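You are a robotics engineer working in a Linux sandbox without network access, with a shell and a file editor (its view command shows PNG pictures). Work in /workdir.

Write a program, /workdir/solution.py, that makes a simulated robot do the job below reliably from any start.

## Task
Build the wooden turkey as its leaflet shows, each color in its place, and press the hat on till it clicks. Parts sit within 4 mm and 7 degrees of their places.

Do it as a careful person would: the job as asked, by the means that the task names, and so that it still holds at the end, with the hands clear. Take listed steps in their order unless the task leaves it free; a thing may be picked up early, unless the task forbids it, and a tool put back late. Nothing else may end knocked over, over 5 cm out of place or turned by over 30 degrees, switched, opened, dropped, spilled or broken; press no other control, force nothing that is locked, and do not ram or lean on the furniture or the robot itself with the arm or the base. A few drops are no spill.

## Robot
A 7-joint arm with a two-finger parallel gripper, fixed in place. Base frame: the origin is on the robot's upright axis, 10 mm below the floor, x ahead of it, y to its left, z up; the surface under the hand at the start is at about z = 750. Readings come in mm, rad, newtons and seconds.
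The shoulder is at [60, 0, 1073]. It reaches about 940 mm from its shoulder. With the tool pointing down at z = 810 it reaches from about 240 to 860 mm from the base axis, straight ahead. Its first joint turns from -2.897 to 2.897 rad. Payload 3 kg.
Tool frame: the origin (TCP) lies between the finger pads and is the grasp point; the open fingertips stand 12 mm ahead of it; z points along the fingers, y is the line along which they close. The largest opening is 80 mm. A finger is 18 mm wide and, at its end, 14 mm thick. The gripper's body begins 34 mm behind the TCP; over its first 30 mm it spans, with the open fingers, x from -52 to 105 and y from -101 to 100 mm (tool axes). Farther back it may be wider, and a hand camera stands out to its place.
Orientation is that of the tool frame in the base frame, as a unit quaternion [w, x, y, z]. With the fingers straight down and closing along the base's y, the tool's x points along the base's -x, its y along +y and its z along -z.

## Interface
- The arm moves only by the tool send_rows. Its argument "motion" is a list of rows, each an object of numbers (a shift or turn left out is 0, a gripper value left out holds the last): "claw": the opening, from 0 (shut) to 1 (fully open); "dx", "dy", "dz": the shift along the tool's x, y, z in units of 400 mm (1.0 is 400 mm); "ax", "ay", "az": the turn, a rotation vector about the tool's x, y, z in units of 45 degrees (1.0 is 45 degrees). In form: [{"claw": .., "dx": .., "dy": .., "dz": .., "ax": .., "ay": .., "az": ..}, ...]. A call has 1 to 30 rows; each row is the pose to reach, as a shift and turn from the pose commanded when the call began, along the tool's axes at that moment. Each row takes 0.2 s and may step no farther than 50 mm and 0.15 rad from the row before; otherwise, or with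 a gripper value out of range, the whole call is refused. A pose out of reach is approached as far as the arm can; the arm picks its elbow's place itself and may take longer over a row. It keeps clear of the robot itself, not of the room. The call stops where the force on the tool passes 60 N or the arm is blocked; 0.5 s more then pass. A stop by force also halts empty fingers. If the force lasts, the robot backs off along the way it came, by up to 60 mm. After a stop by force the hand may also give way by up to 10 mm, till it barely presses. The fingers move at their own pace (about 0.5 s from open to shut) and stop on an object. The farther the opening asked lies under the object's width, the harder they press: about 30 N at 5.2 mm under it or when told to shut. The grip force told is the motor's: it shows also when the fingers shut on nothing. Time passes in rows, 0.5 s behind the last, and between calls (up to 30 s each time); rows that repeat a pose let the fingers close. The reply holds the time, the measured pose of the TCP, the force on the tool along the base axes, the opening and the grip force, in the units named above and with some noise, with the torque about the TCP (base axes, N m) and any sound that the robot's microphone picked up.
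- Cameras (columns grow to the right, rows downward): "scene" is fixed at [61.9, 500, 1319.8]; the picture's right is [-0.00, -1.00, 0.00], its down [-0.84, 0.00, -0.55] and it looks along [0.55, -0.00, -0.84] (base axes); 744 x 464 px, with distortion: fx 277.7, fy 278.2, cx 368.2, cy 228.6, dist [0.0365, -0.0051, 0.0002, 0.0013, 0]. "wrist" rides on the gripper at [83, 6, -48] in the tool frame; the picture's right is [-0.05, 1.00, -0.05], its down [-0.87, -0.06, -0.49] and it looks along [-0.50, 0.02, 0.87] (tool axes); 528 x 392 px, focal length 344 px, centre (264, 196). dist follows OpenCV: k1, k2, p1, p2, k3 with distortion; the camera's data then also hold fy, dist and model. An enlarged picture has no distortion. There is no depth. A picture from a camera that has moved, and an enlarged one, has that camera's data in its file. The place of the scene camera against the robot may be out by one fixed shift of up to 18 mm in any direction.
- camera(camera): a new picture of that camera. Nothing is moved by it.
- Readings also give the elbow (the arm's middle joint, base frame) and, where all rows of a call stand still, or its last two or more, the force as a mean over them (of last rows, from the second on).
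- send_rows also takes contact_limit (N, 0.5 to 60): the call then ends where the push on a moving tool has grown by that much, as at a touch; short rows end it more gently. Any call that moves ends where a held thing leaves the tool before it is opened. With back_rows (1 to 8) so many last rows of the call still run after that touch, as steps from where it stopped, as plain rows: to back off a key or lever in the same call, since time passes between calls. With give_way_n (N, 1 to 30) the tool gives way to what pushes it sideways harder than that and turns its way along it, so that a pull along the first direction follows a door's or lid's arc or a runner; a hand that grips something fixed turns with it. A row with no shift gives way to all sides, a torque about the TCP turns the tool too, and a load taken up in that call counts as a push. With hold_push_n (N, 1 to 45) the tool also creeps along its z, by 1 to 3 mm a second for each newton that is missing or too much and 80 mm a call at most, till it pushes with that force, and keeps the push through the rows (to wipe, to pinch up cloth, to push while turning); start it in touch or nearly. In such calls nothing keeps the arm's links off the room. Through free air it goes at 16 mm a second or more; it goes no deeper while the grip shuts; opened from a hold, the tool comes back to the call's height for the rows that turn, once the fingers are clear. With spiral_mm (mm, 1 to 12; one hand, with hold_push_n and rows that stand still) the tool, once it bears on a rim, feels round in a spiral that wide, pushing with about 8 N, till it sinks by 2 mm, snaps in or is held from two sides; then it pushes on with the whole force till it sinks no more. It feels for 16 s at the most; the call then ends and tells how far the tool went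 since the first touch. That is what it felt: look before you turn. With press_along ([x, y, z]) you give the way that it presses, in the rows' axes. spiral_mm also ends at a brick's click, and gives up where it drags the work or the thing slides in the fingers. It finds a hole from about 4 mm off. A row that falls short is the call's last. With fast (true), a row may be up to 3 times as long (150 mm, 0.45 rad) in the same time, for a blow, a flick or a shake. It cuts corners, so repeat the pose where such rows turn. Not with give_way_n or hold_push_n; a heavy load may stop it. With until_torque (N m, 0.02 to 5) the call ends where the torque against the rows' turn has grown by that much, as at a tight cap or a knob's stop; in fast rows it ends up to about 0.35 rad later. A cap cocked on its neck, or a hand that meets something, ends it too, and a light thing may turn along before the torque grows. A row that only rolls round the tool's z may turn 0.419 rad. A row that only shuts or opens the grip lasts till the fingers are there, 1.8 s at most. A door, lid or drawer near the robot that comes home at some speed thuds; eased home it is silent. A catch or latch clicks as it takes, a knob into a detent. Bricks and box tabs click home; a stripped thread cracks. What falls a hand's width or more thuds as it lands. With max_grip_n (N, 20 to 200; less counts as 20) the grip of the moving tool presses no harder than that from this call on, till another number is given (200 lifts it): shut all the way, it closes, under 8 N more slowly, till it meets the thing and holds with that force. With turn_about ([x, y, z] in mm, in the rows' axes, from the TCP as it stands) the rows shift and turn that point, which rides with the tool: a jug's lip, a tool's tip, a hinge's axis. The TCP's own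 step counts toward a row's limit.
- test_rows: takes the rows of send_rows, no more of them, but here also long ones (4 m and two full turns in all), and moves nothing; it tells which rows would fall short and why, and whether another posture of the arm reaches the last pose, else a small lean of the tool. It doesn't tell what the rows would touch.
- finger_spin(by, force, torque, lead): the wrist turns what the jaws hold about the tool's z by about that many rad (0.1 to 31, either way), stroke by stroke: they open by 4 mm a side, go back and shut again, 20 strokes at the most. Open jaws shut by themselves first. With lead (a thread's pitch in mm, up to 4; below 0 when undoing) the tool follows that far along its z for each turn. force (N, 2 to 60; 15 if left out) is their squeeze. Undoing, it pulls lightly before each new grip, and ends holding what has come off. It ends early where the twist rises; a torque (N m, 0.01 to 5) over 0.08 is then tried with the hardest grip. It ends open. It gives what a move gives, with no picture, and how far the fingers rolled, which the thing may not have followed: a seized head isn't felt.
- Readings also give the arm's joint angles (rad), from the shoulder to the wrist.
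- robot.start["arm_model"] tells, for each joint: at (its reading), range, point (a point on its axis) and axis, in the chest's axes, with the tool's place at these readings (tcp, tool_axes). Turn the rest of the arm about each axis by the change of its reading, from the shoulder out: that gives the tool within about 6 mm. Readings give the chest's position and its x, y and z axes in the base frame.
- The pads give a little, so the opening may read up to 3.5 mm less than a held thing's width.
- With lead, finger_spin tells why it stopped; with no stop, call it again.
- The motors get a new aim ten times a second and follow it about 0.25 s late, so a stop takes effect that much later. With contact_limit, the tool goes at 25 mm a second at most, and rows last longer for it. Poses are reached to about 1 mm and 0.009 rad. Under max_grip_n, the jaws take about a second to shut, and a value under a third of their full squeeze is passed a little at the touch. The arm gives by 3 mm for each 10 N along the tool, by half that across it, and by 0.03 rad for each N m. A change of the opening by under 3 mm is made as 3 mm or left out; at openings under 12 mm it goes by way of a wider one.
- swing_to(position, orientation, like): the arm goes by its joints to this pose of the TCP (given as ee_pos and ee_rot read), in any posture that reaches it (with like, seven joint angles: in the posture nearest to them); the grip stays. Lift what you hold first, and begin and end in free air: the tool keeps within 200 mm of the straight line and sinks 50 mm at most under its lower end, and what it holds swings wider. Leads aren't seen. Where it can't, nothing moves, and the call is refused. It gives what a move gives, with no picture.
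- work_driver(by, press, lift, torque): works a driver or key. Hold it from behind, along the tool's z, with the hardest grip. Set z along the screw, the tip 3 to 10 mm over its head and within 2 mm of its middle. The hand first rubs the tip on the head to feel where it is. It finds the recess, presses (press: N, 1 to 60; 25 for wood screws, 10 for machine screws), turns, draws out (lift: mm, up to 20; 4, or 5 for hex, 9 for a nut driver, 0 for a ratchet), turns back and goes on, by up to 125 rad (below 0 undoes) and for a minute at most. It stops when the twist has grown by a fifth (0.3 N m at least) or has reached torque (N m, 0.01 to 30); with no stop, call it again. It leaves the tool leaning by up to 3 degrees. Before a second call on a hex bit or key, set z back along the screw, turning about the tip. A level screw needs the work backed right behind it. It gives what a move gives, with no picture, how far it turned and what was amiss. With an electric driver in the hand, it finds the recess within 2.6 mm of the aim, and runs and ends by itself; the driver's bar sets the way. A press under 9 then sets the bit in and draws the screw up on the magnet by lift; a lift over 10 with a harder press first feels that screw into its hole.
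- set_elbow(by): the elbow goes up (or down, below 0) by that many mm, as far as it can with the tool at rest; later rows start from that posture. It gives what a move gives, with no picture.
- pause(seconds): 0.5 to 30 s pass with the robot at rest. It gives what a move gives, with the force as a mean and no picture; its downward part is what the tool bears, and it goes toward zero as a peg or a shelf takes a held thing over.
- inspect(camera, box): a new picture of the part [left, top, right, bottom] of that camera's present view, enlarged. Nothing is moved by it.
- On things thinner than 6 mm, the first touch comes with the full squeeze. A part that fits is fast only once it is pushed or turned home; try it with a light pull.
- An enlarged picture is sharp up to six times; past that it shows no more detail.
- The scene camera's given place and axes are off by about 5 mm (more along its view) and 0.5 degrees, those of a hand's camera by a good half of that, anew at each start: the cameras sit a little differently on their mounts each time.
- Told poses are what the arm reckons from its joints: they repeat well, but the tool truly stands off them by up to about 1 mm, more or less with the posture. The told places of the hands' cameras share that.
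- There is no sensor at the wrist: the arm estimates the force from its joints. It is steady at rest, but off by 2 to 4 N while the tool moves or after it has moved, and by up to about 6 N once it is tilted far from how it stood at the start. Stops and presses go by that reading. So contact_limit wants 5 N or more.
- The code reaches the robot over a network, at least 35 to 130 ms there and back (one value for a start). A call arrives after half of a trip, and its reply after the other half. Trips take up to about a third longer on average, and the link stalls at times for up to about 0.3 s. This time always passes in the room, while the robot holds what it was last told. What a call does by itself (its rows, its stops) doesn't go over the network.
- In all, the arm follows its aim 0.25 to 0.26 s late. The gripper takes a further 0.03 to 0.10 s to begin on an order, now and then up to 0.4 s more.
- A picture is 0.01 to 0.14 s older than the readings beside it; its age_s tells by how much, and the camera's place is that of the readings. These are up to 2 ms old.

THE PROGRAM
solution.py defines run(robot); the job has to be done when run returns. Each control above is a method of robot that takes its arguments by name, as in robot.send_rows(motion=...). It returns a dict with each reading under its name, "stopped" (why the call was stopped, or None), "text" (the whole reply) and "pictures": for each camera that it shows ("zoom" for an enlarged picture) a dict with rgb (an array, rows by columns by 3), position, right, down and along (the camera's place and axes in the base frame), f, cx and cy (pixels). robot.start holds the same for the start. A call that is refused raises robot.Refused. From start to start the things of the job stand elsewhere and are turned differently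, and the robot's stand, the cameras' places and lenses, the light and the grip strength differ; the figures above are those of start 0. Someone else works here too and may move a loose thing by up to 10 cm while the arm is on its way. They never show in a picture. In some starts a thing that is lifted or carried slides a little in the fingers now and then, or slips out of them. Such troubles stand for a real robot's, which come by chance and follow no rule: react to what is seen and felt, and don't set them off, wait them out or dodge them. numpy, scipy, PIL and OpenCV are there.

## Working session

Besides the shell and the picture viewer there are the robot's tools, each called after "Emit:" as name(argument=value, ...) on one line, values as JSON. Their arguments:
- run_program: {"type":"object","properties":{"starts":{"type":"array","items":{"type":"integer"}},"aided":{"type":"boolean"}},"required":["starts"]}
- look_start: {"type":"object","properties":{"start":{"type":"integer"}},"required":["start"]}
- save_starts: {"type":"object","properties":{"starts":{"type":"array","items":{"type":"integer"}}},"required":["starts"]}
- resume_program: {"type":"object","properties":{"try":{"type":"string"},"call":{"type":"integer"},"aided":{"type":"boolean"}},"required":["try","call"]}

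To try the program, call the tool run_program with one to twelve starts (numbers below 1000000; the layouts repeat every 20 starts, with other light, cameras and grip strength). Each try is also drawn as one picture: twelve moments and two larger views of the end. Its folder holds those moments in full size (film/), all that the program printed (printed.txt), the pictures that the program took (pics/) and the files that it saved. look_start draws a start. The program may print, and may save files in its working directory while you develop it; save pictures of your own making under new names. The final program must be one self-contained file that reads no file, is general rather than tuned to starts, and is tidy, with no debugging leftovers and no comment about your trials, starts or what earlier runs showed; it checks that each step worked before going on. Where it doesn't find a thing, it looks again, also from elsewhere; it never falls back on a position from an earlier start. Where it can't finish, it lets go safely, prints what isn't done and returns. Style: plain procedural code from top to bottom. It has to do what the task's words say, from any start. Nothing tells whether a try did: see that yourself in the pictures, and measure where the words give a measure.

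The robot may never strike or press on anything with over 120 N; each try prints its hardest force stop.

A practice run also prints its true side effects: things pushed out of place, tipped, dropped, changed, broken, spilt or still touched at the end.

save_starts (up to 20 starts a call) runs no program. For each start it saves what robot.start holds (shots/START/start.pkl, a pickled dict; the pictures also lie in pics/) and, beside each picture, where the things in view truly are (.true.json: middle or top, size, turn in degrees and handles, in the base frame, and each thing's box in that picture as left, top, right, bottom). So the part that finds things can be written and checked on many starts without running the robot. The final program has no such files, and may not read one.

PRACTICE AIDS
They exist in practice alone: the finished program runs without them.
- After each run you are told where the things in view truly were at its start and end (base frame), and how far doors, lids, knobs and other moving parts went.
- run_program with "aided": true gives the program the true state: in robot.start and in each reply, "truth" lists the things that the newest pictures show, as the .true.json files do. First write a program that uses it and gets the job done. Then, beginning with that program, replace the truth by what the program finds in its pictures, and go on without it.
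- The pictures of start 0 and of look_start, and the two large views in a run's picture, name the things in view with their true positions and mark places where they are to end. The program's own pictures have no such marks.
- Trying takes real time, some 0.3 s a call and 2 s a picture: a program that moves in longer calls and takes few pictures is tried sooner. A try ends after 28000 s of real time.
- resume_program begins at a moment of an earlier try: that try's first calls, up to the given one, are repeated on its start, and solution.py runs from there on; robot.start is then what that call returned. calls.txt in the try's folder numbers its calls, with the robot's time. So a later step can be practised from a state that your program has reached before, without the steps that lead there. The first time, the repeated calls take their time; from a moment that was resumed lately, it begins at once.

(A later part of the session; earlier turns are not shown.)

```bash
cd /workdir && wc -l dev/src/*.py && cat dev/src/1_model.py dev/src/2_fit.py
```

```text
  271 dev/src/1_model.py
  287 dev/src/2_fit.py
  200 dev/src/3_arm.py
  293 dev/src/4_find.py
  183 dev/src/5_plan.py
  286 dev/src/6_work.py
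 1520 total
"""Builds the wooden turkey as its leaflet shows.

The kit's parts are known by shape and colour. They are found by fitting their outlines to pictures
of the hand camera, and each grasp is chosen against a model of the hand and of what stands around.
Lengths are in mm and angles in degrees, but for the joints (rad). Poses are 4 x 4 matrices.
"""
import itertools

import cv2
import numpy as np
from scipy.spatial import ConvexHull, cKDTree
from scipy.spatial.transform import Rotation

W = {}  # all that is known about the robot and the table, filled in as the job goes on


# ---------------------------------------------------------------- geometry

def shift(x, y=None, z=None):
    pose = np.eye(4)
    pose[:3, 3] = x if y is None else (x, y, z)
    return pose


def turn(x=0.0, y=0.0, z=0.0):
    pose = np.eye(4)
    pose[:3, :3] = cv2.Rodrigues(np.radians([x, y, z]))[0]
    return pose


def inverse(pose):
    return np.linalg.inv(pose)


def apply(pose, points):
    return np.asarray(points, float) @ pose[:3, :3].T + pose[:3, 3]


def unit(vectors):
    return vectors / np.maximum(np.linalg.norm(vectors, axis=-1, keepdims=True), 1e-9)


def rotation_vector(pose):
    return Rotation.from_matrix(pose[:3, :3]).as_rotvec()


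def heading(vector):
    return np.degrees(np.arctan2(vector[1], vector[0]))


def angle_between(a, b):
    return np.degrees(np.arccos(np.clip(unit(a) @ unit(b), -1, 1)))


def lean(pose):
    return np.degrees(np.arccos(np.clip(pose[2, 2], -1, 1)))


def distance(a, b):
    return np.linalg.norm(a[:3, 3] - b[:3, 3])


# ---------------------------------------------------------------- the kit, at its nominal size

# A tone is log(red / green), log(green / blue) and log brightness, less those of the racks.
TONES = {
    "rack": (0.0, 0.0, 0.0), "white": (0.03, 0.06, 0.42), "black": (0.03, 0.02, -0.95),
    "cream": (0.08, 0.15, 0.16), "pale": (0.21, 0.29, 0.0), "walnut": (0.31, 0.29, -0.45),
    "dark": (0.30, 0.26, -0.75), "brown": (0.37, 0.36, -0.39), "orange": (0.60, 0.66, -0.28),
    "red": (0.75, 0.13, -0.63), "green": (-0.12, 0.34, -0.44), "yellow": (0.25, 0.91, -0.15),
}
RACK_TOP, HOLDER_HEIGHT, PLATE_TOP, TAB, SLOT_DEPTH = 8.0, 14.0, 21.8, 23.7, 22.0
DRUM_RADIUS, DRUM_AXIS = 68.0, 34.0
ROWS = {"large": (52.0, (-48, -24, 0, 24, 48)), "small": (25.0, (-36, -12, 12, 36)),
        "wing": (-8.1, (-58, 58)), "head": (-8.1, (0,))}
PEGS = ((-86.0, -46.0), (86.0, -46.0))
BALL, BALL_RADIUS, HAT_SEAT = 73.5, 18.0, 91.0
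BLADES = {  # (half width, height) up the outline
    "large": ((7, TAB), (17.7, 60), (21.9, 80), (23, 95), (21, 107.5), (14.7, 117), (6, 125), (0, 129)),
    "small": ((7, TAB), (15, 51.6), (17, 65.8), (16.5, 74), (12.8, 81.6), (7.7, 86.6), (0, 90.3)),
    "wing": ((7, TAB), (16.2, 45), (17.9, 54), (16.9, 60), (12.3, 65), (0, 70.5)),
}
RACK = (128.5, 162.5)  # half its size
HOLDERS = ((-87.5, 117.5), (0, 117.5), (87.5, 117.5), (-44, 12), (44, 12))  # on both racks
LAST_HOLDER = ((80, -100), (-76, -98))  # on the right rack, on the left rack
SHEET = turn(x=-30)  # the leaflet's page leans back
PAGE = shift(0, 0, 2) @ SHEET @ turn(x=90)  # x runs across the page and y up it
TOP_VIEW, TOP_VIEW_SCALE = np.array([105.2, 46.0]), 0.482  # its picture "from above"
KIT = {"large": ("red", "red", "orange", "orange", "yellow"), "small": ("green", "green", "cream", "cream"),
       "head": ("brown",), "wing": ("dark", "dark"), "hat": ("black",), "pumpkin": ("orange", "white")}


def box(xs, ys, zs):
    return np.array(list(itertools.product(xs, ys, zs)), float)


def lathe(profile, sides=28):
    a = np.linspace(0, 2 * np.pi, sides, endpoint=False)
    return np.vstack([np.c_[r * np.cos(a), r * np.sin(a), np.full(sides, z)] for r, z in profile])


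def ball(centre, radius, sides=28):
    a = np.linspace(0, np.pi, sides // 2 + 1)
    return lathe(zip(radius * np.sin(a), radius * np.cos(a)), sides) + centre


def plate_outline():
    a = np.radians(np.linspace(0, 90, 7))
    corner = np.c_[92 + 28 * np.cos(a), 47 + 28 * np.sin(a)]
    return np.vstack([corner, corner[::-1] * (-1, 1), -corner, corner[::-1] * (1, -1)])


def slot_frame(y, angle):
    """Where the end of a tab sits in the body when it is home."""
    return shift(0, y, DRUM_AXIS) @ turn(y=angle) @ shift(0, 0, DRUM_RADIUS - SLOT_DEPTH)


def solids(kind):
    """The convex pieces of a thing, as (tone, corners); "own" is the colour of the single part."""
    tab = ("pale", np.vstack([box((-7, 7), (-3, 3), (3, TAB)), box((-5.2, 5.2), (-1.2, 1.2), (0,))]))
    if kind in BLADES:
        return [("own", np.vstack([box((-w, w), (-3, 3), (z,)) for w, z in BLADES[kind]])), tab]
    if kind == "head":
        return [("own", ball((0, 0, BALL), BALL_RADIUS)), ("own", lathe(((12.1, 24.2), (9.6, 59)))), tab,
                ("pale", lathe(((3.05, 91), (3.05, 97.7), (2, 98.8)), 12)),
                ("yellow", apply(shift(0, -17, 71.5) @ turn(x=90), lathe(((5, 0), (0.5, 10.5)), 12))),
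                ("red", ball((0, -14.5, 59), 4.5, 12)),
                ("white", ball((-7, -14.5, 78.5), 4.2, 12)), ("white", ball((7, -14.5, 78.5), 4.2, 12))]
    if kind == "hat":
        return [("own", lathe(((20, 0), (20, 3)))), ("own", lathe(((12.2, 8), (10.7, 25.7)))),
                ("yellow", lathe(((12.8, 3), (12.4, 8))))]
    if kind == "pumpkin":
        return [("own", lathe(((12.3, 0), (16.6, 4.5), (19.5, 10), (19.6, 16), (17, 21.5), (12.5, 26.5)))),
                ("dark", lathe(((4, 26.5), (3, 35.7)), 12))]
    if kind == "body":
        a = np.radians(np.arange(-90, 91, 6))
        arc = zip(DRUM_RADIUS * np.sin(a), DRUM_AXIS + DRUM_RADIUS * np.cos(a))
        return [("walnut", np.vstack([box((x,), (-21.9, 64.2), (z, PLATE_TOP)) for x, z in arc])),
                (None, np.vstack([box((x,), (y,), (0, PLATE_TOP)) for x, y in plate_outline()]))]
    if kind == "peg":
        return [(None, lathe(((3.7, 0), (3.7, 11)), 16))]
    if kind == "holder":
        return [(None, box((-15, 15), (-13, 13), (0, HOLDER_HEIGHT)))]
    if kind == "leaflet":
        return [(None, apply(SHEET, box((-220, 220), (0, 3), (2, 316))))]
    return [("rack", box((-1, 1), (-1, 1), (0, 1)) * (*RACK, RACK_TOP))]


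def patch_marks(corners, pose, spacing):
    """Marks round a dark patch, whose corners run anticlockwise in the xy plane of a pose."""
    found = []
    corners = np.c_[corners, np.zeros(len(corners))]
    for a, b in zip(corners, np.roll(corners, -1, 0)):
        count = max(1, round(np.linalg.norm(b - a) / spacing))
        inward = pose[:3, :3] @ np.cross((0, 0, 1), unit(b - a))
        found += [(*apply(pose, a + (b - a) * (i + 0.5) / count), *inward, *pose[:3, 2], -9, 9)
                  for i in range(count)]
    return found


def marks(kind):
    """Points on a thing's surface where light meets dark. Each has its place, the way to the dark
    side, the surface's normal, and the range of slopes, toward the dark side, that it is seen from."""
    found = []
    if kind == "holder":
        found += patch_marks(((7.4, 3.4), (-7.4, 3.4), (-7.4, -3.4), (7.4, -3.4)),
                             shift(0, 0, HOLDER_HEIGHT), 1.5)
    if kind == "leaflet":
        first_step = ((-185, 220), (-138.3, 212.7), (-127.7, 226.7), (-129, 236.7), (-136.7, 248.3),
                      (-148.3, 255), (-160, 255), (-171.7, 248.3), (-184, 232.7))
        drum = np.array(((68, 64.2), (-68, 64.2), (-68, -21.9), (68, -21.9)))
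        for patch in (first_step, TOP_VIEW + TOP_VIEW_SCALE * plate_outline(), TOP_VIEW + TOP_VIEW_SCALE * drum):
            found += patch_marks(patch, PAGE, 6)
    if kind == "body":
        across = np.array([0.0, 1.0, 0.0])
        for y, angles in (ROWS["large"], ROWS["small"], (ROWS["head"][0], (-58, 0, 58))):
            ends = (-86, *angles, 86)
            for a, b in zip(ends, ends[1:]):
                for angle, side in itertools.product(np.linspace(a + 9.5, b - 9.5, (b - a) // 7), (-1, 1)):
                    frame = slot_frame(y, angle)
                    found.append((*apply(frame, (0, 3.35 * side, SLOT_DEPTH)), *across * side, *frame[:3, 2], -9, 9))
            for angle, side, off in itertools.product(angles, (-1, 1), (-1.4, 0, 1.4)):
                frame = slot_frame(y, angle)
                ways = (*frame[:3, 0] * -side, *frame[:3, 2])
                found.append((*apply(frame, (8.65 * side, off, SLOT_DEPTH - 0.5)), *ways, -9, -0.9))
                found.append((*apply(frame, (7.33 * side, off * 0.6, SLOT_DEPTH - 2.8)), *ways, -0.45, 9))
    return np.array(found, float).reshape(-1, 11)


def skin(corners, spacing):
    """Points all over the hull of some corners."""
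    points = [corners]
    for a, b, c in corners[ConvexHull(corners).simplices]:
        n = int(max(np.linalg.norm(a - b), np.linalg.norm(b - c), np.linalg.norm(c - a)) / spacing * 1.5) + 1
        i, j = np.triu_indices(n + 1)
        points.append(a + np.outer(j, b - a) / n + np.outer(i, c - b) / n)
    points = np.vstack(points)
    return points[np.unique(np.round(points / spacing), axis=0, return_index=True)[1]]


def faces_of(corners):
    """Planes round some corners, as rows of outward normal and offset. Round things get fewer."""
    faces = np.unique(np.round(ConvexHull(corners).equations, 4), axis=0)
    if len(faces) > 90:
        ways = np.unique(np.round(ball((0, 0, 0), 1, 16), 4), axis=0)
        faces = np.c_[ways, -(corners @ ways.T).max(0)]
    return faces


def shape(kind):
    """A kind of thing at the size that the kit has here."""
    if kind not in W["shapes"]:
        pieces = []
        for tone, corners in solids(kind):
            corners = corners[ConvexHull(corners).vertices] * W["scale"]
            pieces.append((tone, corners, faces_of(corners)))
        spots = marks(kind)
        spots[:, :3] *= W["scale"]
        corners = np.vstack([piece[1] for piece in pieces])
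        middle = (corners.min(0) + corners.max(0)) / 2
        radius = np.linalg.norm(corners - middle, axis=1).max()
        cloud = np.vstack([skin(piece[1], max(3.5, radius / 26)) for piece in pieces])
        W["shapes"][kind] = {"pieces": pieces, "marks": spots, "corners": corners, "middle": middle,
                             "radius": radius, "cloud": cloud}
    return W["shapes"][kind]


def sized(pose):
    """A nominal pose within a thing, at the kit's size."""
    return shift(pose[:3, 3] * (W["scale"] - 1)) @ pose


def new_thing(kind, colour=None, base=None, within=None):
    thing = {"kind": kind, "colour": colour, "pose": None, "base": base, "within": within}
    W["things"].append(thing)
    return thing


def middle_of(thing):
    return apply(thing["pose"], shape(thing["kind"])["middle"])


def corners_of(thing):
    return apply(thing["pose"], shape(thing["kind"])["corners"])


def cloud_of(thing):
    return apply(thing["pose"], shape(thing["kind"])["cloud"])


def known_things(*left_out):
    """All things whose pose is known. Those that ride on another are first brought along with it."""
    for thing in W["things"]:
        if thing["base"]:
            thing["pose"] = None if thing["base"]["pose"] is None else thing["base"]["pose"] @ thing["within"]
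    return [t for t in W["things"] if t["pose"] is not None and not any(t is other for other in left_out)]


def of_kind(*kinds):
    return [thing for thing in known_things() if thing["kind"] in kinds]


def ground(points):
    """The height of the table, or of the rack or the body's plate, under some points."""
    heights = np.full(np.shape(points)[:-1], W["table"])
    for thing in of_kind("rack", "body"):
        half, top = (RACK, RACK_TOP) if thing["kind"] == "rack" else (plate_outline().max(0), PLATE_TOP)
        inside = (np.abs(apply(inverse(thing["pose"]), points)[..., :2]) / W["scale"] < half).all(-1)
        heights = np.where(inside, W["table"] + top * W["scale"], heights)
    return heights


# ---------------------------------------------------------------- fitting things to pictures

FINGER = np.vstack([box((-9.5, 9.5), (-0.3, 15), (12.5,)), box((-11, 11), (-0.3, 27), (-40, -24))])
FINGER_FACES = faces_of(FINGER)


def picture_from(raw, tool, opening):
    told = shift(raw["position"])
    told[:3, :3] = Rotation.from_matrix(np.array([raw["right"], raw["down"], raw["along"]]).T).as_matrix()
    return {"rgb": np.asarray(raw["rgb"]).astype(np.uint8), "told": told, "f": raw["f"],
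            "centre": np.array([raw["cx"] - 0.5, raw["cy"] - 0.5]), "maps": {}, "load": [dict(W["held"])] if W["held"] else [],
            "fingers": [tool @ turn(z=side) @ shift(0, opening / 2, 0) for side in (0, 180)]}


def eye(picture):
    return picture["told"] @ W["mount"]


def project(picture, points, camera=None):
    camera = eye(picture) if camera is None else camera
    local = (points - camera[:3, 3]) @ camera[:3, :3]
    return local[..., :2] / np.maximum(local[..., 2:], 5.0) * picture["f"] + picture["centre"]


def on_plane(picture, pixels, z):
    camera = eye(picture)
    flat = (pixels - picture["centre"]) / picture["f"]
    rays = flat @ camera[:3, :2].T + camera[:3, 2]
    return camera[:3, 3] + rays * (z - camera[2, 3]) / np.minimum(rays[..., 2:], -1e-3)


def pixels_per_mm(picture, point):
    return picture["f"] / np.linalg.norm(point - eye(picture)[:3, 3])


def in_frame(picture, pixels, margin=3):
    size = np.array(picture["rgb"].shape[1::-1])
    return np.all((pixels >= margin) & (pixels <= size - 1 - margin), axis=-1)


def sample(image, pixels):
    grid = pixels.reshape(len(pixels), -1, 2).astype(np.float32)
    values = cv2.remap(image, grid, None, cv2.INTER_LINEAR, borderMode=cv2.BORDER_REPLICATE)
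    return values.reshape(pixels.shape[:-1] + image.shape[2:])


def tone_of(rgb):
    logs = np.log(np.asarray(rgb, np.float32) + 8)
    return np.stack([logs[..., 0] - logs[..., 1], logs[..., 1] - logs[..., 2], logs.mean(-1)], -1)


def likeness(tones, name):
    """How well measured tones agree with a named one, from 0 to 1. Shade is allowed for."""
    wanted = np.array(TONES[name])
    strength = np.hypot(*wanted[:2])
    along = unit(wanted[:2] + 1e-6)
    off = tones - (W["neutral"] + wanted).astype(np.float32)
    error = ((off[..., 0] * along[0] + off[..., 1] * along[1]) / (0.04 + 0.26 * strength)) ** 2
    error += ((off[..., 0] * along[1] - off[..., 1] * along[0]) / (0.035 + 0.11 * strength)) ** 2
    error += (off[..., 2] / (0.35 if name in ("white", "black") else 0.55)) ** 2
    return np.exp(-error / 2).astype(np.float32)


def tone_map(picture, name):
    """A picture's likeness to a tone; for "mark", its brightness."""
    if name not in picture["maps"]:
        tones = tone_of(cv2.GaussianBlur(picture["rgb"].astype(np.float32), (0, 0), 0.9))
        picture["maps"][name] = tones[..., 2] / 0.4 if name == "mark" else likeness(tones, name)
    return picture["maps"][name]


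def blockers(picture, things):
    """The convex pieces that may hide something in a picture: (tone, faces, pose, middle, radius)."""
    found = [(None, FINGER_FACES, pose, apply(pose, (0, 12, -14)), 34) for pose in picture["fingers"]]
    for thing in (*things, *picture["load"]):
        model = shape(thing["kind"])
        found += [(thing["colour"] if tone == "own" else None, faces, thing["pose"], middle_of(thing),
                   model["radius"]) for tone, _, faces in model["pieces"]]
    return found


def crosses(faces, pose, start, ends, beyond):
    """Which sight lines meet a convex piece: before their ends, or anywhere where beyond is set."""
    origin = (start - pose[:3, 3]) @ pose[:3, :3]
    rate = ((ends - start) @ pose[:3, :3]) @ faces[:, :3].T
    where = -(faces[:, :3] @ origin + faces[:, 3] + 0.2) / np.where(np.abs(rate) < 1e-9, 1e-9, rate)
    enters = np.where(rate < 0, where, 0).max(1, initial=0)
    leaves = np.where(rate >= 0, where, np.inf).min(1, initial=np.inf)
    return (enters < leaves) & ((enters < 1) | beyond)


def hidden(picture, points, pieces, tones):
    start = eye(picture)[:3, 3]
    rays = unit(points - start)
    result = np.zeros(len(points), bool)
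    for tone, faces, pose, middle, radius in pieces:
        to_middle = middle - start
        near = np.flatnonzero(to_middle @ to_middle - (rays @ to_middle) ** 2 < radius ** 2)
        if len(near):
            result[near] |= crosses(faces, pose, start, points[near], tones[near] == tone)
    return result


def outline(thing, picture, count, others):
    """Points on the edges of a thing that a picture should show, their outward normals in the
    picture, and the tones on their inner sides."""
    model, pose, start = shape(thing["kind"]), thing["pose"], eye(picture)[:3, 3]
    spacing = max(2.0, 5 * model["radius"] * pixels_per_mm(picture, middle_of(thing)) / count)
    names = [thing["colour"] if piece[0] == "own" else piece[0] for piece in model["pieces"]]
    spots = model["marks"]
    place, dark, normal = apply(pose, spots[:, :3]), spots[:, 3:6] @ pose[:3, :3].T, spots[:, 6:9] @ pose[:3, :3].T
    view = unit(start - place)
    facing, slope = (view * normal).sum(1), (view * dark).sum(1)
    seen = (facing > 0.35) & (slope > spots[:, 9] * facing) & (slope < spots[:, 10] * facing)
    along = unit(project(picture, place + np.cross(normal, dark)) - project(picture, place))
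    points, normals, owners = [place[seen]], [(along[:, ::-1] * (-1, 1))[seen]], [np.full(seen.sum(), -1)]
    for index, (tone, corners, _) in enumerate(model["pieces"]):
        if tone is None:
            continue
        corners = apply(pose, corners)
        pixels = project(picture, corners)
        ring = cv2.convexHull(pixels.astype(np.float32), returnPoints=False)[:, 0]
        after = np.roll(ring, -1)
        sides = pixels[after] - pixels[ring]
        lengths = np.linalg.norm(sides, axis=1)
        ends = np.cumsum(lengths)
        at = np.arange(spacing / 2, ends[-1], spacing)[:4 * count]
        side = np.searchsorted(ends, at)
        share = ((ends[side] - at) / lengths[side])[:, None]
        points.append(corners[ring[side]] * share + corners[after[side]] * (1 - share))
        normals.append(unit(sides[side])[:, ::-1] * (1, -1))
        owners.append(np.full(len(at), index))
    points, normals, owners = np.vstack(points), np.vstack(normals), np.concatenate(owners)
    tones = np.array([str(name) for name in names] + ["mark"])[owners]
    keep = in_frame(picture, project(picture, points)) & ~hidden(picture, points, others, tones)
    for index, (_, _, faces) in enumerate(model["pieces"]):
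        rest = np.flatnonzero(keep & (owners != index) & (owners >= 0))
        keep[rest] = ~crosses(faces, pose, start, points[rest], tones[rest] == names[index])
    return points[keep], normals[keep], tones[keep]


def search(thing, pictures, poses, reach=0.0, step=2.5, probe=2.0, others=()):
    """Tries poses, each shifted level over a grid. Returns (score, pose) for each, the best first."""
    line = np.arange(-round(reach / step), round(reach / step) + 1) * step
    shifts = box(line, line, (0,))
    screens = [blockers(picture, others) for picture in pictures]
    results = []
    for pose in poses:
        total, count = np.zeros(len(shifts)), 0
        for picture, screen in zip(pictures, screens):
            points, normals, tones = outline(dict(thing, pose=pose), picture, 60, screen)
            trimmings = (tones != thing["colour"]).sum() if thing["colour"] else 0
            count += len(points) - 0.6 * trimmings
            for tone in set(tones):
                chosen = tones == tone
                pixels = project(picture, points[chosen] + shifts[:, None])
                reach_out = normals[chosen] * max(1.5, probe * pixels_per_mm(picture, pose[:3, 3]))
                image = tone_map(picture, tone)
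                total += np.clip(sample(image, pixels - reach_out) - sample(image, pixels + reach_out), -1, 1).sum(1)
        results.append((total.max() / (count + 10), shift(shifts[total.argmax()]) @ pose))
    return sorted(results, key=lambda result: -result[0])


def find_edges(picture, points, normals, tones, reach):
    """Looks across each outline point for the likeliest edge. Returns its pixel and a weight."""
    pixels = project(picture, points)
    half = int(np.clip(reach * pixels_per_mm(picture, points.mean(0)), 2.5, 40) * 2)
    offsets = np.arange(-half - 6, half + 7) / 2
    grid = pixels[:, None] + normals[:, None] * offsets[:, None]
    along = normals[:, None, ::-1] * (1, -1)
    image = cv2.GaussianBlur(picture["rgb"].astype(np.float32), (0, 0), 0.7)
    strip = sum(sample(image, grid + along * k) for k in (-1.5, 0, 1.5)) / 3

    def part(by):
        return strip[:, 6 + by:len(offsets) - 6 + by]

    change = (part(-2) + part(-1) - part(1) - part(2)) / np.sqrt(part(0).mean(2, keepdims=True) + 20)
    grey = change.mean(2)
    strength = np.sqrt(grey ** 2 + 4 * change.var(2))
    inner, outer = tone_of((part(-3) + part(-5)) / 2), tone_of((part(3) + part(5)) / 2)
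    belief = np.zeros_like(grey)
    for tone in set(tones):
        rows = tones == tone
        if tone == "mark":
            strength[rows] = np.maximum(grey[rows], 0)
            belief[rows] = np.clip((inner[rows] - outer[rows])[..., 2] / 0.3, 0, 2) ** 0.5
        else:
            belief[rows] = (0.1 + likeness(inner[rows], tone) ** 0.5) * (1.2 - likeness(outer[rows], tone))
    peak = (strength[:, 1:-1] >= strength[:, :-2]) & (strength[:, 1:-1] > strength[:, 2:])
    merit = (np.sqrt(strength) * belief * np.exp(-2 * (offsets[6:-6] / half) ** 2))[:, 1:-1] * peak
    rows, best = np.arange(len(points)), merit.argmax(1) + 1
    before, top, after = (strength[rows, best + k] for k in (-1, 0, 1))
    fine = np.clip((before - after) / np.minimum(2 * (before - 2 * top + after), -1e-6), -0.5, 0.5)
    weight = np.clip(top / 1.5 - 0.4, 0, 1) * np.clip(belief[rows, best] / 0.4, 0, 1) * (merit.max(1) > 0)
    return pixels + normals * (offsets[best + 6] + fine / 2)[:, None], weight


def match(thing, pictures, reach, others):
    """For each picture: outline points, their normals, the edges found and their weights."""
    matches = []
    for picture in pictures:
        points, normals, tones = outline(thing, picture, 160, blockers(picture, others))
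        if len(points) > 3:
            matches.append((picture, points, normals, *find_edges(picture, points, normals, tones, reach)))
    return matches


def misfit(matches, motion, mount):
    """How far the edges lie from the moved outline, in units of what a picture can tell."""
    errors = []
    for picture, points, normals, edges, _ in matches:
        pixels = project(picture, apply(motion, points), picture["told"] @ mount)
        errors.append(((pixels - edges) * normals).sum(1) / (0.45 + 0.2 * pixels_per_mm(picture, points[0])))
    return np.concatenate(errors)


def solve(errors_of, values, spread, weights, width):
    """Robust least squares for values that are expected to lie within spread of zero."""
    errors = errors_of(values)
    slopes = np.stack([(errors_of(values + 0.01 * e) - errors) / 0.01 for e in np.eye(len(values))], 1)
    prior, step = 1 / np.square(spread, dtype=float), np.zeros(len(values))
    for limit in width * np.array([3, 2, 1.5, 1, 1, 1]):
        trust = weights / (1 + ((errors + slopes @ step) / limit) ** 2) ** 2 / 4
        step = -np.linalg.solve((slopes.T * trust) @ slopes + np.diag(prior),
                                (slopes.T * trust) @ errors + prior * values)
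    return values + step


def nudge(values):
    return shift(values[:3]) @ turn(*values[3:6])


def refine(thing, pictures, spread, others=(), frame=None, reaches=(4, 3, 2, 1.2)):
    """Fits a thing's pose to its edges. spread tells how far it may shift along and turn about the
    axes of frame. Returns the pose and the share of the outline that the pictures bear out."""
    frame = shift(middle_of(thing)) if frame is None else frame
    within = inverse(frame) @ thing["pose"]
    values, share = np.zeros(6), 0.0
    for reach in reaches:
        pose = frame @ nudge(values) @ within
        matches = match(dict(thing, pose=pose), pictures, reach, others)
        if not matches:
            return thing["pose"], 0.0
        weights, back = np.concatenate([m[4] for m in matches]), within @ inverse(pose)

        def errors_of(v):
            return misfit(matches, frame @ nudge(v) @ back, W["mount"])

        values = solve(errors_of, values, spread, weights, 1 + reach)
        share = weights[np.abs(errors_of(values)) < 2].sum() / (len(weights) + 5)
    return frame @ nudge(values) @ within, share


def calibrate(body, pictures):
    """Finds, from views of the body, its pose, the kit's size and how the camera sits on the hand."""
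    values, first, mount, scale = np.zeros(11), body["pose"], W["mount"], W["scale"]

    def placed(v):
        return first @ shift(v[6:9]) @ turn(z=v[9])

    def growth(v):
        return np.diag([1 + v[10] / 100] * 3 + [1])

    share = 0.0
    for reach in (3, 3, 2, 1.5, 1):
        matches = []
        for picture in pictures:
            own = body["pose"]
            if reach > 2:
                own = search(body, [picture], [own @ turn(z=a) for a in (-3, 0, 3)], 14, 1.4, 1.2)[0][1]
                own = refine(dict(body, pose=own), [picture], (9, 9, 9, 1, 1, 3), reaches=(3, 2, 2))[0]
            matches += [(picture, apply(body["pose"] @ inverse(own), points), *rest)
                        for _, points, *rest in match(dict(body, pose=own), [picture], min(reach, 2), ())]
        if not matches:
            return 0.0
        weights, back = np.concatenate([m[4] for m in matches]), inverse(body["pose"] @ growth(values))

        def errors_of(v):
            return misfit(matches, placed(v) @ growth(v) @ back, mount @ nudge(v))

        values = solve(errors_of, values, (3, 3, 6, 0.4, 0.4, 0.4, 20, 20, 20, 5, 4), weights, 15 if reach > 2 else 3)
        share = weights[np.abs(errors_of(values)) < 2.5].sum() / len(weights)
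        body["pose"] = placed(values)
        W.update(mount=mount @ nudge(values), scale=scale * growth(values)[0, 0], shapes={})
    return share
```

```bash
cd /workdir && cat dev/src/3_arm.py dev/src/5_plan.py
```

```text
# ---------------------------------------------------------------- the arm and the room that it needs

FINGER_PIECES = (box((-9, 9), (0, 15), (12, -6)),
                 np.vstack([box((-9, 9), (4, 15), (-6,)), box((-11, 11), (8, 26.5), (-24, -40))]))
HAND_PIECES = (np.vstack([box((-19, 19), (-101, 101), (-34,)), box((-32, 32), (-104, 104), (-100,))]),
               box((-52, 0), (-20, 20), (-40, -85)), box((-55, 55), (-95, 95), (-105, -165)),
               box((-50, 50), (-50, 50), (-100, -265)))
CAMERA_CASE = box((-22, 22), (-22, 22), (-38, 2))


def arm_at(joints):
    """The tool's pose at some joint angles, a point on each joint's axis, and these axes."""
    arm, pose = W["arm"], W["chest"]
    points, axes = [], []
    for point, axis, angle in zip(arm["point"], arm["axis"], joints - arm["at"]):
        points.append(apply(pose, point))
        axes.append(pose[:3, :3] @ axis)
        pose = pose @ shift(point) @ turn(*np.degrees(axis * angle)) @ shift(-point)
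    return pose @ arm["tool"], np.array(points), np.array(axes)


def strain(joints):
    """How awkward a posture is: twisted, stretched or near a joint's limit. Returns its slope too."""
    low, high = W["arm"]["range"].T
    twist = joints * (0, 0, 1, 0, 0.7, 0, 0)
    over = joints - np.clip(joints, low + 0.35, high - 0.35)
    return twist @ joints + 20 * over @ over, twist + 3 * over


def posture_for(target, joints=None):
    """Joint angles that reach a pose, starting from the given ones, or None."""
    if joints is None:
        bearing = np.radians(heading(apply(target, (0, 0, -200))))
        level = target[:2, 0] + target[:2, 2] * target[2, 0] / max(1 - target[2, 2], 0.1)
        roll = (bearing - np.radians(heading(-level)) + 3.93) % (2 * np.pi) - 3.93
        joints = np.array([bearing, 0.2, 0, 2.0, 0, 0.95, roll])
    for count in range(40):
        tool, points, axes = arm_at(joints)
        error = np.r_[(target[:3, 3] - tool[:3, 3]) / 400, rotation_vector(target[:3, :3] @ tool[:3, :3].T)]
        if count > 7 and np.linalg.norm(error) < 0.002:
            return joints
        slopes = np.c_[np.cross(axes, tool[:3, 3] - points) / 400, axes].T
        ease = -0.25 * 0.9 ** count * strain(joints)[1]
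        step = ease + slopes.T @ np.linalg.solve(slopes @ slopes.T + 0.002 * np.eye(6), error - slopes @ ease)
        joints = np.clip(joints + step / max(1, np.abs(step).max() / 0.5), *W["arm"]["range"].T)
    return None


def surroundings(*left_out):
    """Points on all that stands on the table. The tail feathers wobble, so a finger may brush them."""
    clouds = [W["clutter"]]
    for thing in known_things(*left_out):
        if thing["kind"] == "large" and thing["base"]:
            clouds.append(apply(thing["pose"], shape("large")["cloud"] * (0.78, 0, 1)))
        elif thing["kind"] != "rack":
            clouds.append(cloud_of(thing))
    return cKDTree(np.vstack(clouds))


def gap_to(pieces, points):
    return min((points @ faces[:, :3].T + faces[:, 3]).max(1).min(initial=40) for _, faces in pieces)


def hand_room(tool, opening, around):
    """The least gap between the hand and what is around. That of the fingers, which is surer, counts more."""
    local = apply(inverse(tool), around.data)
    local = local[(local[:, 2] < 50) & (np.abs(local[:, 1]) < 145) & (np.abs(local[:, 0] - 28) < 125)]
    beside = np.c_[local[:, 0], np.abs(local[:, 1]) - opening / 2, local[:, 2]]
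    corners = apply(tool, np.vstack([piece[0] for piece in W["hand"]]))
    to_fence = -(corners[:, :2] @ W["fence"][:, :2].T + W["fence"][:, 2]).max()
    to_ground = min(corners[:, 2].min() - RACK_TOP, tool[2, 3]) - W["table"]
    fingers = gap_to(W["finger"], beside[np.abs(local[:, 0]) < 50])
    return min(gap_to(W["hand"], local), to_ground, to_fence, 2.5 * fingers, fingers + 6)


def arm_room(joints, around):
    _, points, axes = arm_at(joints)
    centres = np.vstack([np.linspace(points[3], points[4], 5), points[5] + np.outer((-70, 70), axes[5])])
    return min(around.query(centres, distance_upper_bound=110)[0].min(), centres[:, 2].min() - W["table"]) - 65


# ---------------------------------------------------------------- moving and looking

def note(reply, target=None):
    """Takes down a reply's readings. Tells whether the tool got to where it was sent."""
    tool = shift(reply["ee_pos"])
    tool[:3, :3] = Rotation.from_quat(np.roll(reply["ee_rot"], -1)).as_matrix()
    target = W.get("aim", tool) if target is None else target
    arrived = (not reply["stopped"] and distance(tool, target) < 4
               and np.linalg.norm(rotation_vector(inverse(tool) @ target)) < 0.04)
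    gave_up = reply["stopped"] or "out of reach" in reply["text"]
    W.update(tool=tool, aim=tool if gave_up else target, joints=np.array(reply["joint angles"]), reply=reply,
             opening=reply["gripper_width"], force=np.array(reply["wrist_force"]))
    if W["held"]:
        W["held"]["pose"] = tool @ W["in hand"]
    return arrived


def try_move(robot, target, step=40, **options):
    """Goes straight to a pose. Tells whether the tool got there."""
    way = inverse(W["aim"]) @ target
    path, spin = way[:3, 3], rotation_vector(way)
    count = min(30, int(max(np.linalg.norm(path) / step, np.linalg.norm(spin) / 0.14)) + 1)
    change = np.r_[path / 400, spin / (np.pi / 4)]
    rows = [dict(zip(("dx", "dy", "dz", "ax", "ay", "az"), (change * (i + 1) / count).tolist()))
            for i in range(count)]
    return note(robot.send_rows(motion=rows, **options), target)


def move(robot, target, step=40, **options):
    if not try_move(robot, target, step, **options):
        raise RuntimeError(f"a move fell short ({W['reply']['stopped']})")


def set_grip(robot, opening):
    note(robot.send_rows(motion=[{"claw": float(min(opening / 80, 1))}] * 2, max_grip_n=70))


def raised(pose, height):
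    """A pose lifted to a height; at the edge of the arm's reach it is drawn in as well."""
    rise = max(0.0, height - pose[2, 3])
    wrist = apply(pose, (0, 0, -200))[:2]
    inward = np.clip((np.linalg.norm(wrist) - 680) / 250, 0, 0.4) * rise
    return shift(*-unit(wrist) * inward, rise) @ pose


def swing_is_free(first, last, around):
    for joints in np.linspace(first, last, int(np.abs(last - first).max() / 0.05) + 2):
        tool = arm_at(joints)[0]
        room = min(hand_room(tool, W["opening"], around), arm_room(joints, around))
        if W["held"]:
            load = cloud_of(dict(W["held"], pose=tool @ W["in hand"]))
            room = min(room, around.query(load[::3], distance_upper_bound=30)[0].min(), load[:, 2].min() - W["table"])
        if room < 22:
            return False
    return True


def travel(robot, goal, joints=None):
    """Goes to a pose over everything in between, and no higher than that takes."""
    joints = posture_for(goal, joints)
    if joints is None:
        raise RuntimeError("a pose is out of reach")
    around = surroundings(W["held"])
    for height in np.arange(min(W["aim"][2, 3], goal[2, 3]), W["table"] + 560, 25):
        up, over = raised(W["aim"], height), raised(goal, height)
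        first, last = posture_for(up, W["joints"]), posture_for(over, joints)
        if height <= W["aim"][2, 3]:
            first = W["joints"]
        if first is None or last is None or not swing_is_free(first, last, around):
            continue
        if distance(up, W["aim"]) > 1:
            move(robot, up)
        try:
            reply = robot.swing_to(position=over[:3, 3].tolist(), like=last.tolist(),
                                   orientation=np.roll(Rotation.from_matrix(over[:3, :3]).as_quat(), 1).tolist())
        except robot.Refused:
            continue
        if not note(reply, over):
            raise RuntimeError(f"a swing fell short ({reply['stopped']})")
        if distance(over, goal) > 1:
            move(robot, goal, 30)
        return
    raise RuntimeError("there is no free way to a pose")


def look(robot, points=None):
    """A picture of the hand camera at rest, enlarged so that it just holds some points."""
    note(robot.pause(seconds=0.5))
    size = np.array(W["lens"]["rgb"].shape[1::-1])
    centre = half = size / 2
    if points is not None:
        pixels = np.clip(project(W["lens"], points, W["tool"] @ W["camera"] @ W["mount"]), 0, size)
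        half = size * np.clip(0.56 * (np.ptp(pixels, axis=0) / size).max(), 0.1, 0.5)
        centre = np.clip((pixels.min(0) + pixels.max(0)) / 2, half, size - half)
    reply = robot.inspect(camera="wrist", box=np.round(np.r_[centre - half, centre + half]).astype(int).tolist())
    return picture_from(reply["pictures"]["zoom"], W["tool"], W["opening"])


def view_pose(target, bearing, slant, away):
    """The tool's pose from which the camera sees a point, looking along a bearing, slanted from straight down."""
    along = W["camera"][:3, 2]
    pose = turn(z=bearing) @ turn(y=180 + np.degrees(np.arctan2(-along[0], along[2])) - slant)
    return shift(target - apply(pose @ W["camera"], (0, 0, away))) @ pose


def look_from(robot, views, points=None):
    """Pictures from those of some poses that the arm can get to."""
    pictures = []
    for pose in views:
        around = surroundings(W["held"])
        for back in range(0, 200, 25):
            view = pose @ shift(-back * W["camera"][:3, 2])
            if hand_room(view, W["opening"], around) > 30 and posture_for(view) is not None:
                travel(robot, view)
                pictures.append(look(robot, points))
                break
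    return pictures


# ---------------------------------------------------------------- choosing grasps

HOVER = 60.0  # how far from a grasp or a place the hand pauses
NEAR = 32.0  # how far over its seat a part is lined up
EASY = 7.0  # for a move that costs less, no detour is looked for
SLACK = 8.0  # how much wider than a part the fingers open


def grasp_shapes(kind):
    """Ways to hold a kind of part, but for turns about its own axis: (cost, tool's pose in the part)."""
    def hold(height, turned, back):
        return shift(0, 0, height * W["scale"]) @ turned @ shift(0, 0, back) @ turn(y=180)

    if kind in BLADES:
        tip, widest = BLADES[kind][-1][1], max(BLADES[kind])[1]
        by_faces = [(cost + (a / 50) ** 2, hold(tip - 18, turn(y=a), back))
                    for a in range(-45, 46, 15) for cost, back in ((0, 5), (0.4, 14), (0.9, 18))]
        by_edges = [(1 + (a / 50) ** 2, hold(widest - abs(a) / 9, turn(y=a) @ turn(x=b) @ turn(z=90), 3))
                    for a in ((0, -23, 23, -34, 34) if kind == "wing" else (0,)) for b in range(-90, 91, 15)]
        return by_faces + by_edges
    if kind == "head":
        by_neck = [(0, hold(41, turn(y=a * side), 5)) for a in (55, 62, 70, 90) for side in (-1, 1)]
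        return by_neck + [(0.5, hold(BALL, turn(y=a), 4)) for a in range(-90, 91, 10)]
    if kind == "hat":
        by_crown = [(abs(a) / 20, shift(0, 0, apply(turn(y=a), FINGER_PIECES[0])[:, 2].max()) @ hold(4.5, turn(y=a), 0))
                    for a in range(-90, 91, 15)]
        return by_crown + [(3, hold(1.5, turn(y=a), 3)) for a in range(135, 226, 15)]
    by_stem = [(2.5, hold(31, turn(y=a), 9 + abs(a) / 8)) for a in (-15, 0, 15)]
    return [(0, hold(13.5, turn(y=a), 4)) for a in range(-180, 180, 15)] + by_stem


def squared(part):
    """A part's pose as it will be between the fingers, which set right a slight lean."""
    pose = part["pose"]
    return shift(pose[:3, 3]) @ turn(z=heading(pose[:, 0])) if lean(pose) < 5 else pose


def tool_on(part, grasp):
    """The tool's pose for a grasp, lifted where the fingertips would meet the ground."""
    tool = squared(part) @ grasp
    tips = apply(tool, box((-9, 9), (-38, -20, 20, 38), (12,)))
    return shift(0, 0, np.clip((ground(tips) + 0.8 - tips[:, 2]).max(), 0, 12)) @ tool


def grasps(part):
    """The grasps that a part offers where it is: (cost, shape, tool's pose in the part, width), cheap first."""
    kind, pose, cloud = part["kind"], squared(part), shape(part["kind"])["cloud"]
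    rolls = (0, 180)
    if kind not in BLADES:
        rolls = range(0, 360, 20) if lean(pose) < 15 else heading(pose[2]) + np.array(rolls)
    found = []
    for (cost, grasp), roll in itertools.product(grasp_shapes(kind), rolls):
        grasp = turn(z=roll) @ grasp
        if (pose @ grasp)[2, 2] > -0.25:
            continue
        local = apply(inverse(tool_on(part, grasp)) @ pose, cloud)
        between = local[(np.abs(local[:, 0]) < 9) & (np.abs(local[:, 2] - 2) < 8.5), 1]
        if len(between) > 3 and gap_to(W["hand"], local) > 3:
            lopsided = (between.min() + between.max()) / 2
            grasp = grasp @ shift(0, lopsided, 0)
            found.append((cost + lopsided ** 2 / 4, grasp, inverse(pose) @ tool_on(part, grasp), np.ptp(between)))
    return sorted(found, key=lambda entry: entry[0])


def way_out(pose):
    """The way in which a part leaves a place: along its axis, or straight up where it lies."""
    return pose[:3, 2] if lean(pose) < 66 else np.array([0.0, 0.0, 1.0])


def stop_cost(tool, opening, out, around, known):
    """How good a pose is for taking or leaving a part. Returns a cost and the joints."""
    label = np.round(np.r_[tool[:3].ravel() * 20, opening / 4, out * 20]).astype(int).tobytes()
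    if label not in known:
        known[label] = (np.inf, None)
        hovers = [tool @ shift(0, 0, -HOVER), shift(out * HOVER) @ tool]
        room = hand_room(tool, opening, around)
        joints = posture_for(tool) if room > 1.5 else None
        if joints is None or arm_room(joints, around) < 5:
            return known[label]
        worst = strain(joints)[0]
        for hover in hovers:
            there = posture_for(hover, joints)
            worst = np.inf if there is None else max(worst, strain(there)[0])
            for pose in ((tool + hover) / 2, hover, shift(0, 0, 50) @ hover):
                room = min(room, hand_room(pose, opening, around))
        if room > 1.5:
            known[label] = (0.03 * max(0, 11 - room) ** 2 + 0.35 * worst + 1 + tool[2, 2], joints)
    return known[label]


def sight_cost(kind, tool, goal, around):
    """How badly the camera sees the lower end of a held part while that is lined up."""
    ray = (tool @ W["camera"] - goal)[:3, 3]
    line = apply(goal, (0, 0, NEAR)) + np.outer(np.linspace(0.1, 0.9, 20), ray)
    end_on = max(0, 30 - angle_between(ray, goal[:3, 2])) * (kind != "head")
    return (end_on / 8) ** 2 + 1.5 * (around.query(line, distance_upper_bound=10)[0].min() < 10)


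def best_move(part, places, around, known, limit=np.inf):
    """The best way to bring a part to one of some places (cost, base, pose in the base), or None."""
    best, held = None, part is W["held"]
    for cost, grasp, in_part, width in [(0, None, inverse(W["in hand"]), W["opening"] + 1)] if held else grasps(part):
        if cost >= limit:
            break
        take = (0, None)
        if not held:
            take = stop_cost(squared(part) @ in_part, width + SLACK, way_out(part["pose"]), around, known)
        for index, (extra, base, within) in enumerate(places):
            goal, total = base["pose"] @ within if base else within, cost + take[0] + extra
            if total < limit and base:
                total += sight_cost(part["kind"], goal @ in_part, goal, around)
            if total < limit:
                leave = stop_cost(goal @ in_part, width + SLACK, way_out(goal if base else np.eye(4)), around, known)
                if total + leave[0] < limit:
                    limit = total + leave[0]
                    best = {"cost": limit, "part": part, "grasp": grasp, "width": width, "place": index, "base": base,
                            "within": within, "take joints": take[1], "leave joints": leave[1]}
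    return best


def free_spots(part, count=4):
    """Roomy, flat spots within easy reach."""
    spots = GRID[::5, ::5].reshape(-1, 3)
    spots = spots[np.abs(np.linalg.norm(spots, axis=1) - 570) < 130]
    rims = ground(spots[:, None] + lathe(((45, 0),), 8)) - W["table"]
    spots = spots[(np.abs(rims - RACK_TOP * W["scale"]) < 1).all(1)]
    tall = surroundings(part, *of_kind("rack")).data
    room = cKDTree(tall[:, :2]).query(spots[:, :2])[0]
    chosen = []
    while len(chosen) < count and room.max(initial=0) > 32:
        chosen.append(spots[room.argmax()])
        room[np.linalg.norm(spots - chosen[-1], axis=1) < 110] = 0
    return chosen


def waiting_places(part):
    """Where a part can be left to be taken anew: places where it stands, and failing these, where it lies."""
    kind, spots = part["kind"], free_spots(part)
    if kind in ("hat", "pumpkin"):
        tips = [tip for tip in ((25, 60) if kind == "pumpkin" else (25, 112)) if tip < lean(part["pose"]) - 30]
        standing = [(3, None, resting(kind, turn(z=a), spot)) for spot in spots for a in range(0, 360, 40)]
        lying = [(tip / 15, None, resting(kind, turn(z=a) @ turn(x=tip) @ turn(z=roll - heading(part["pose"][2])), spot))
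                 for spot in spots for a in range(0, 360, 40) for tip in tips for roll in (90,)]
        return standing, lying
    loose = cKDTree(np.vstack([cloud_of(other) for other in of_kind(*KIT) if other is not part] + [W["clutter"]]))
    standing = [(3, holder, turn(z=a)) for holder in of_kind("holder") for a in (0, 180)
                if loose.query(cloud_of(dict(part, pose=holder["pose"] @ turn(z=a))))[0].min() > 7]
    lying = [(0, None, resting(kind, turn(z=heading(spot) + a - heading(part["pose"][:, 2])) @ part["pose"], spot))
             for spot in spots for a in (135, 180, 225) if lean(part["pose"]) > 60]
    return standing, lying


def plan_for(part, base, within, direct=False):
    """The next move for a part on its way to its place, or None."""
    step = {"head": 360, "hat": 20, "pumpkin": 20}.get(part["kind"], 180)
    places = [(0, base, within @ turn(z=a)) for a in range(0, 360, step)]
    around, known = surroundings(part), {}
    best = best_move(part, places, around, known)
    if direct or best and best["cost"] < EASY:
        return best
    (standing, lying), weighed = waiting_places(part), set()
    while True:
        detour = best_move(part, standing, around, known, best["cost"] if best else np.inf)
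        if not detour or detour["place"] in weighed:
            return detour or best or best_move(part, lying, around, known)
        weighed.add(detour["place"])
        cost, stand, pose = standing[detour["place"]]
        onward = best_move(dict(part, pose=stand["pose"] @ pose if stand else pose), places, around, known)
        standing[detour["place"]] = (max(cost, 1 + onward["cost"]) if onward else np.inf, stand, pose)


def leaflet_steps(colours):
    """The steps of the leaflet in their order; each lists its places as (kind, colour, base, pose in the base)."""
    steps, head = [], next(part for part in W["parts"] if part["kind"] == "head")
    for kind in ("large", "small", "wing", "head"):
        y, angles = ROWS[kind]
        places = sorted(zip(angles, colours.get(kind, KIT[kind])), key=lambda place: -abs(place[0]))
        steps.append([(kind, colour, W["body"], sized(slot_frame(y, angle))) for angle, colour in places])
    steps.append([("hat", "black", head, sized(shift(0, 0, HAT_SEAT)))])
    steps.append([("pumpkin", colour, peg, np.eye(4)) for colour, peg in zip(colours["pumpkin"], W["pegs"])])
    return steps
```

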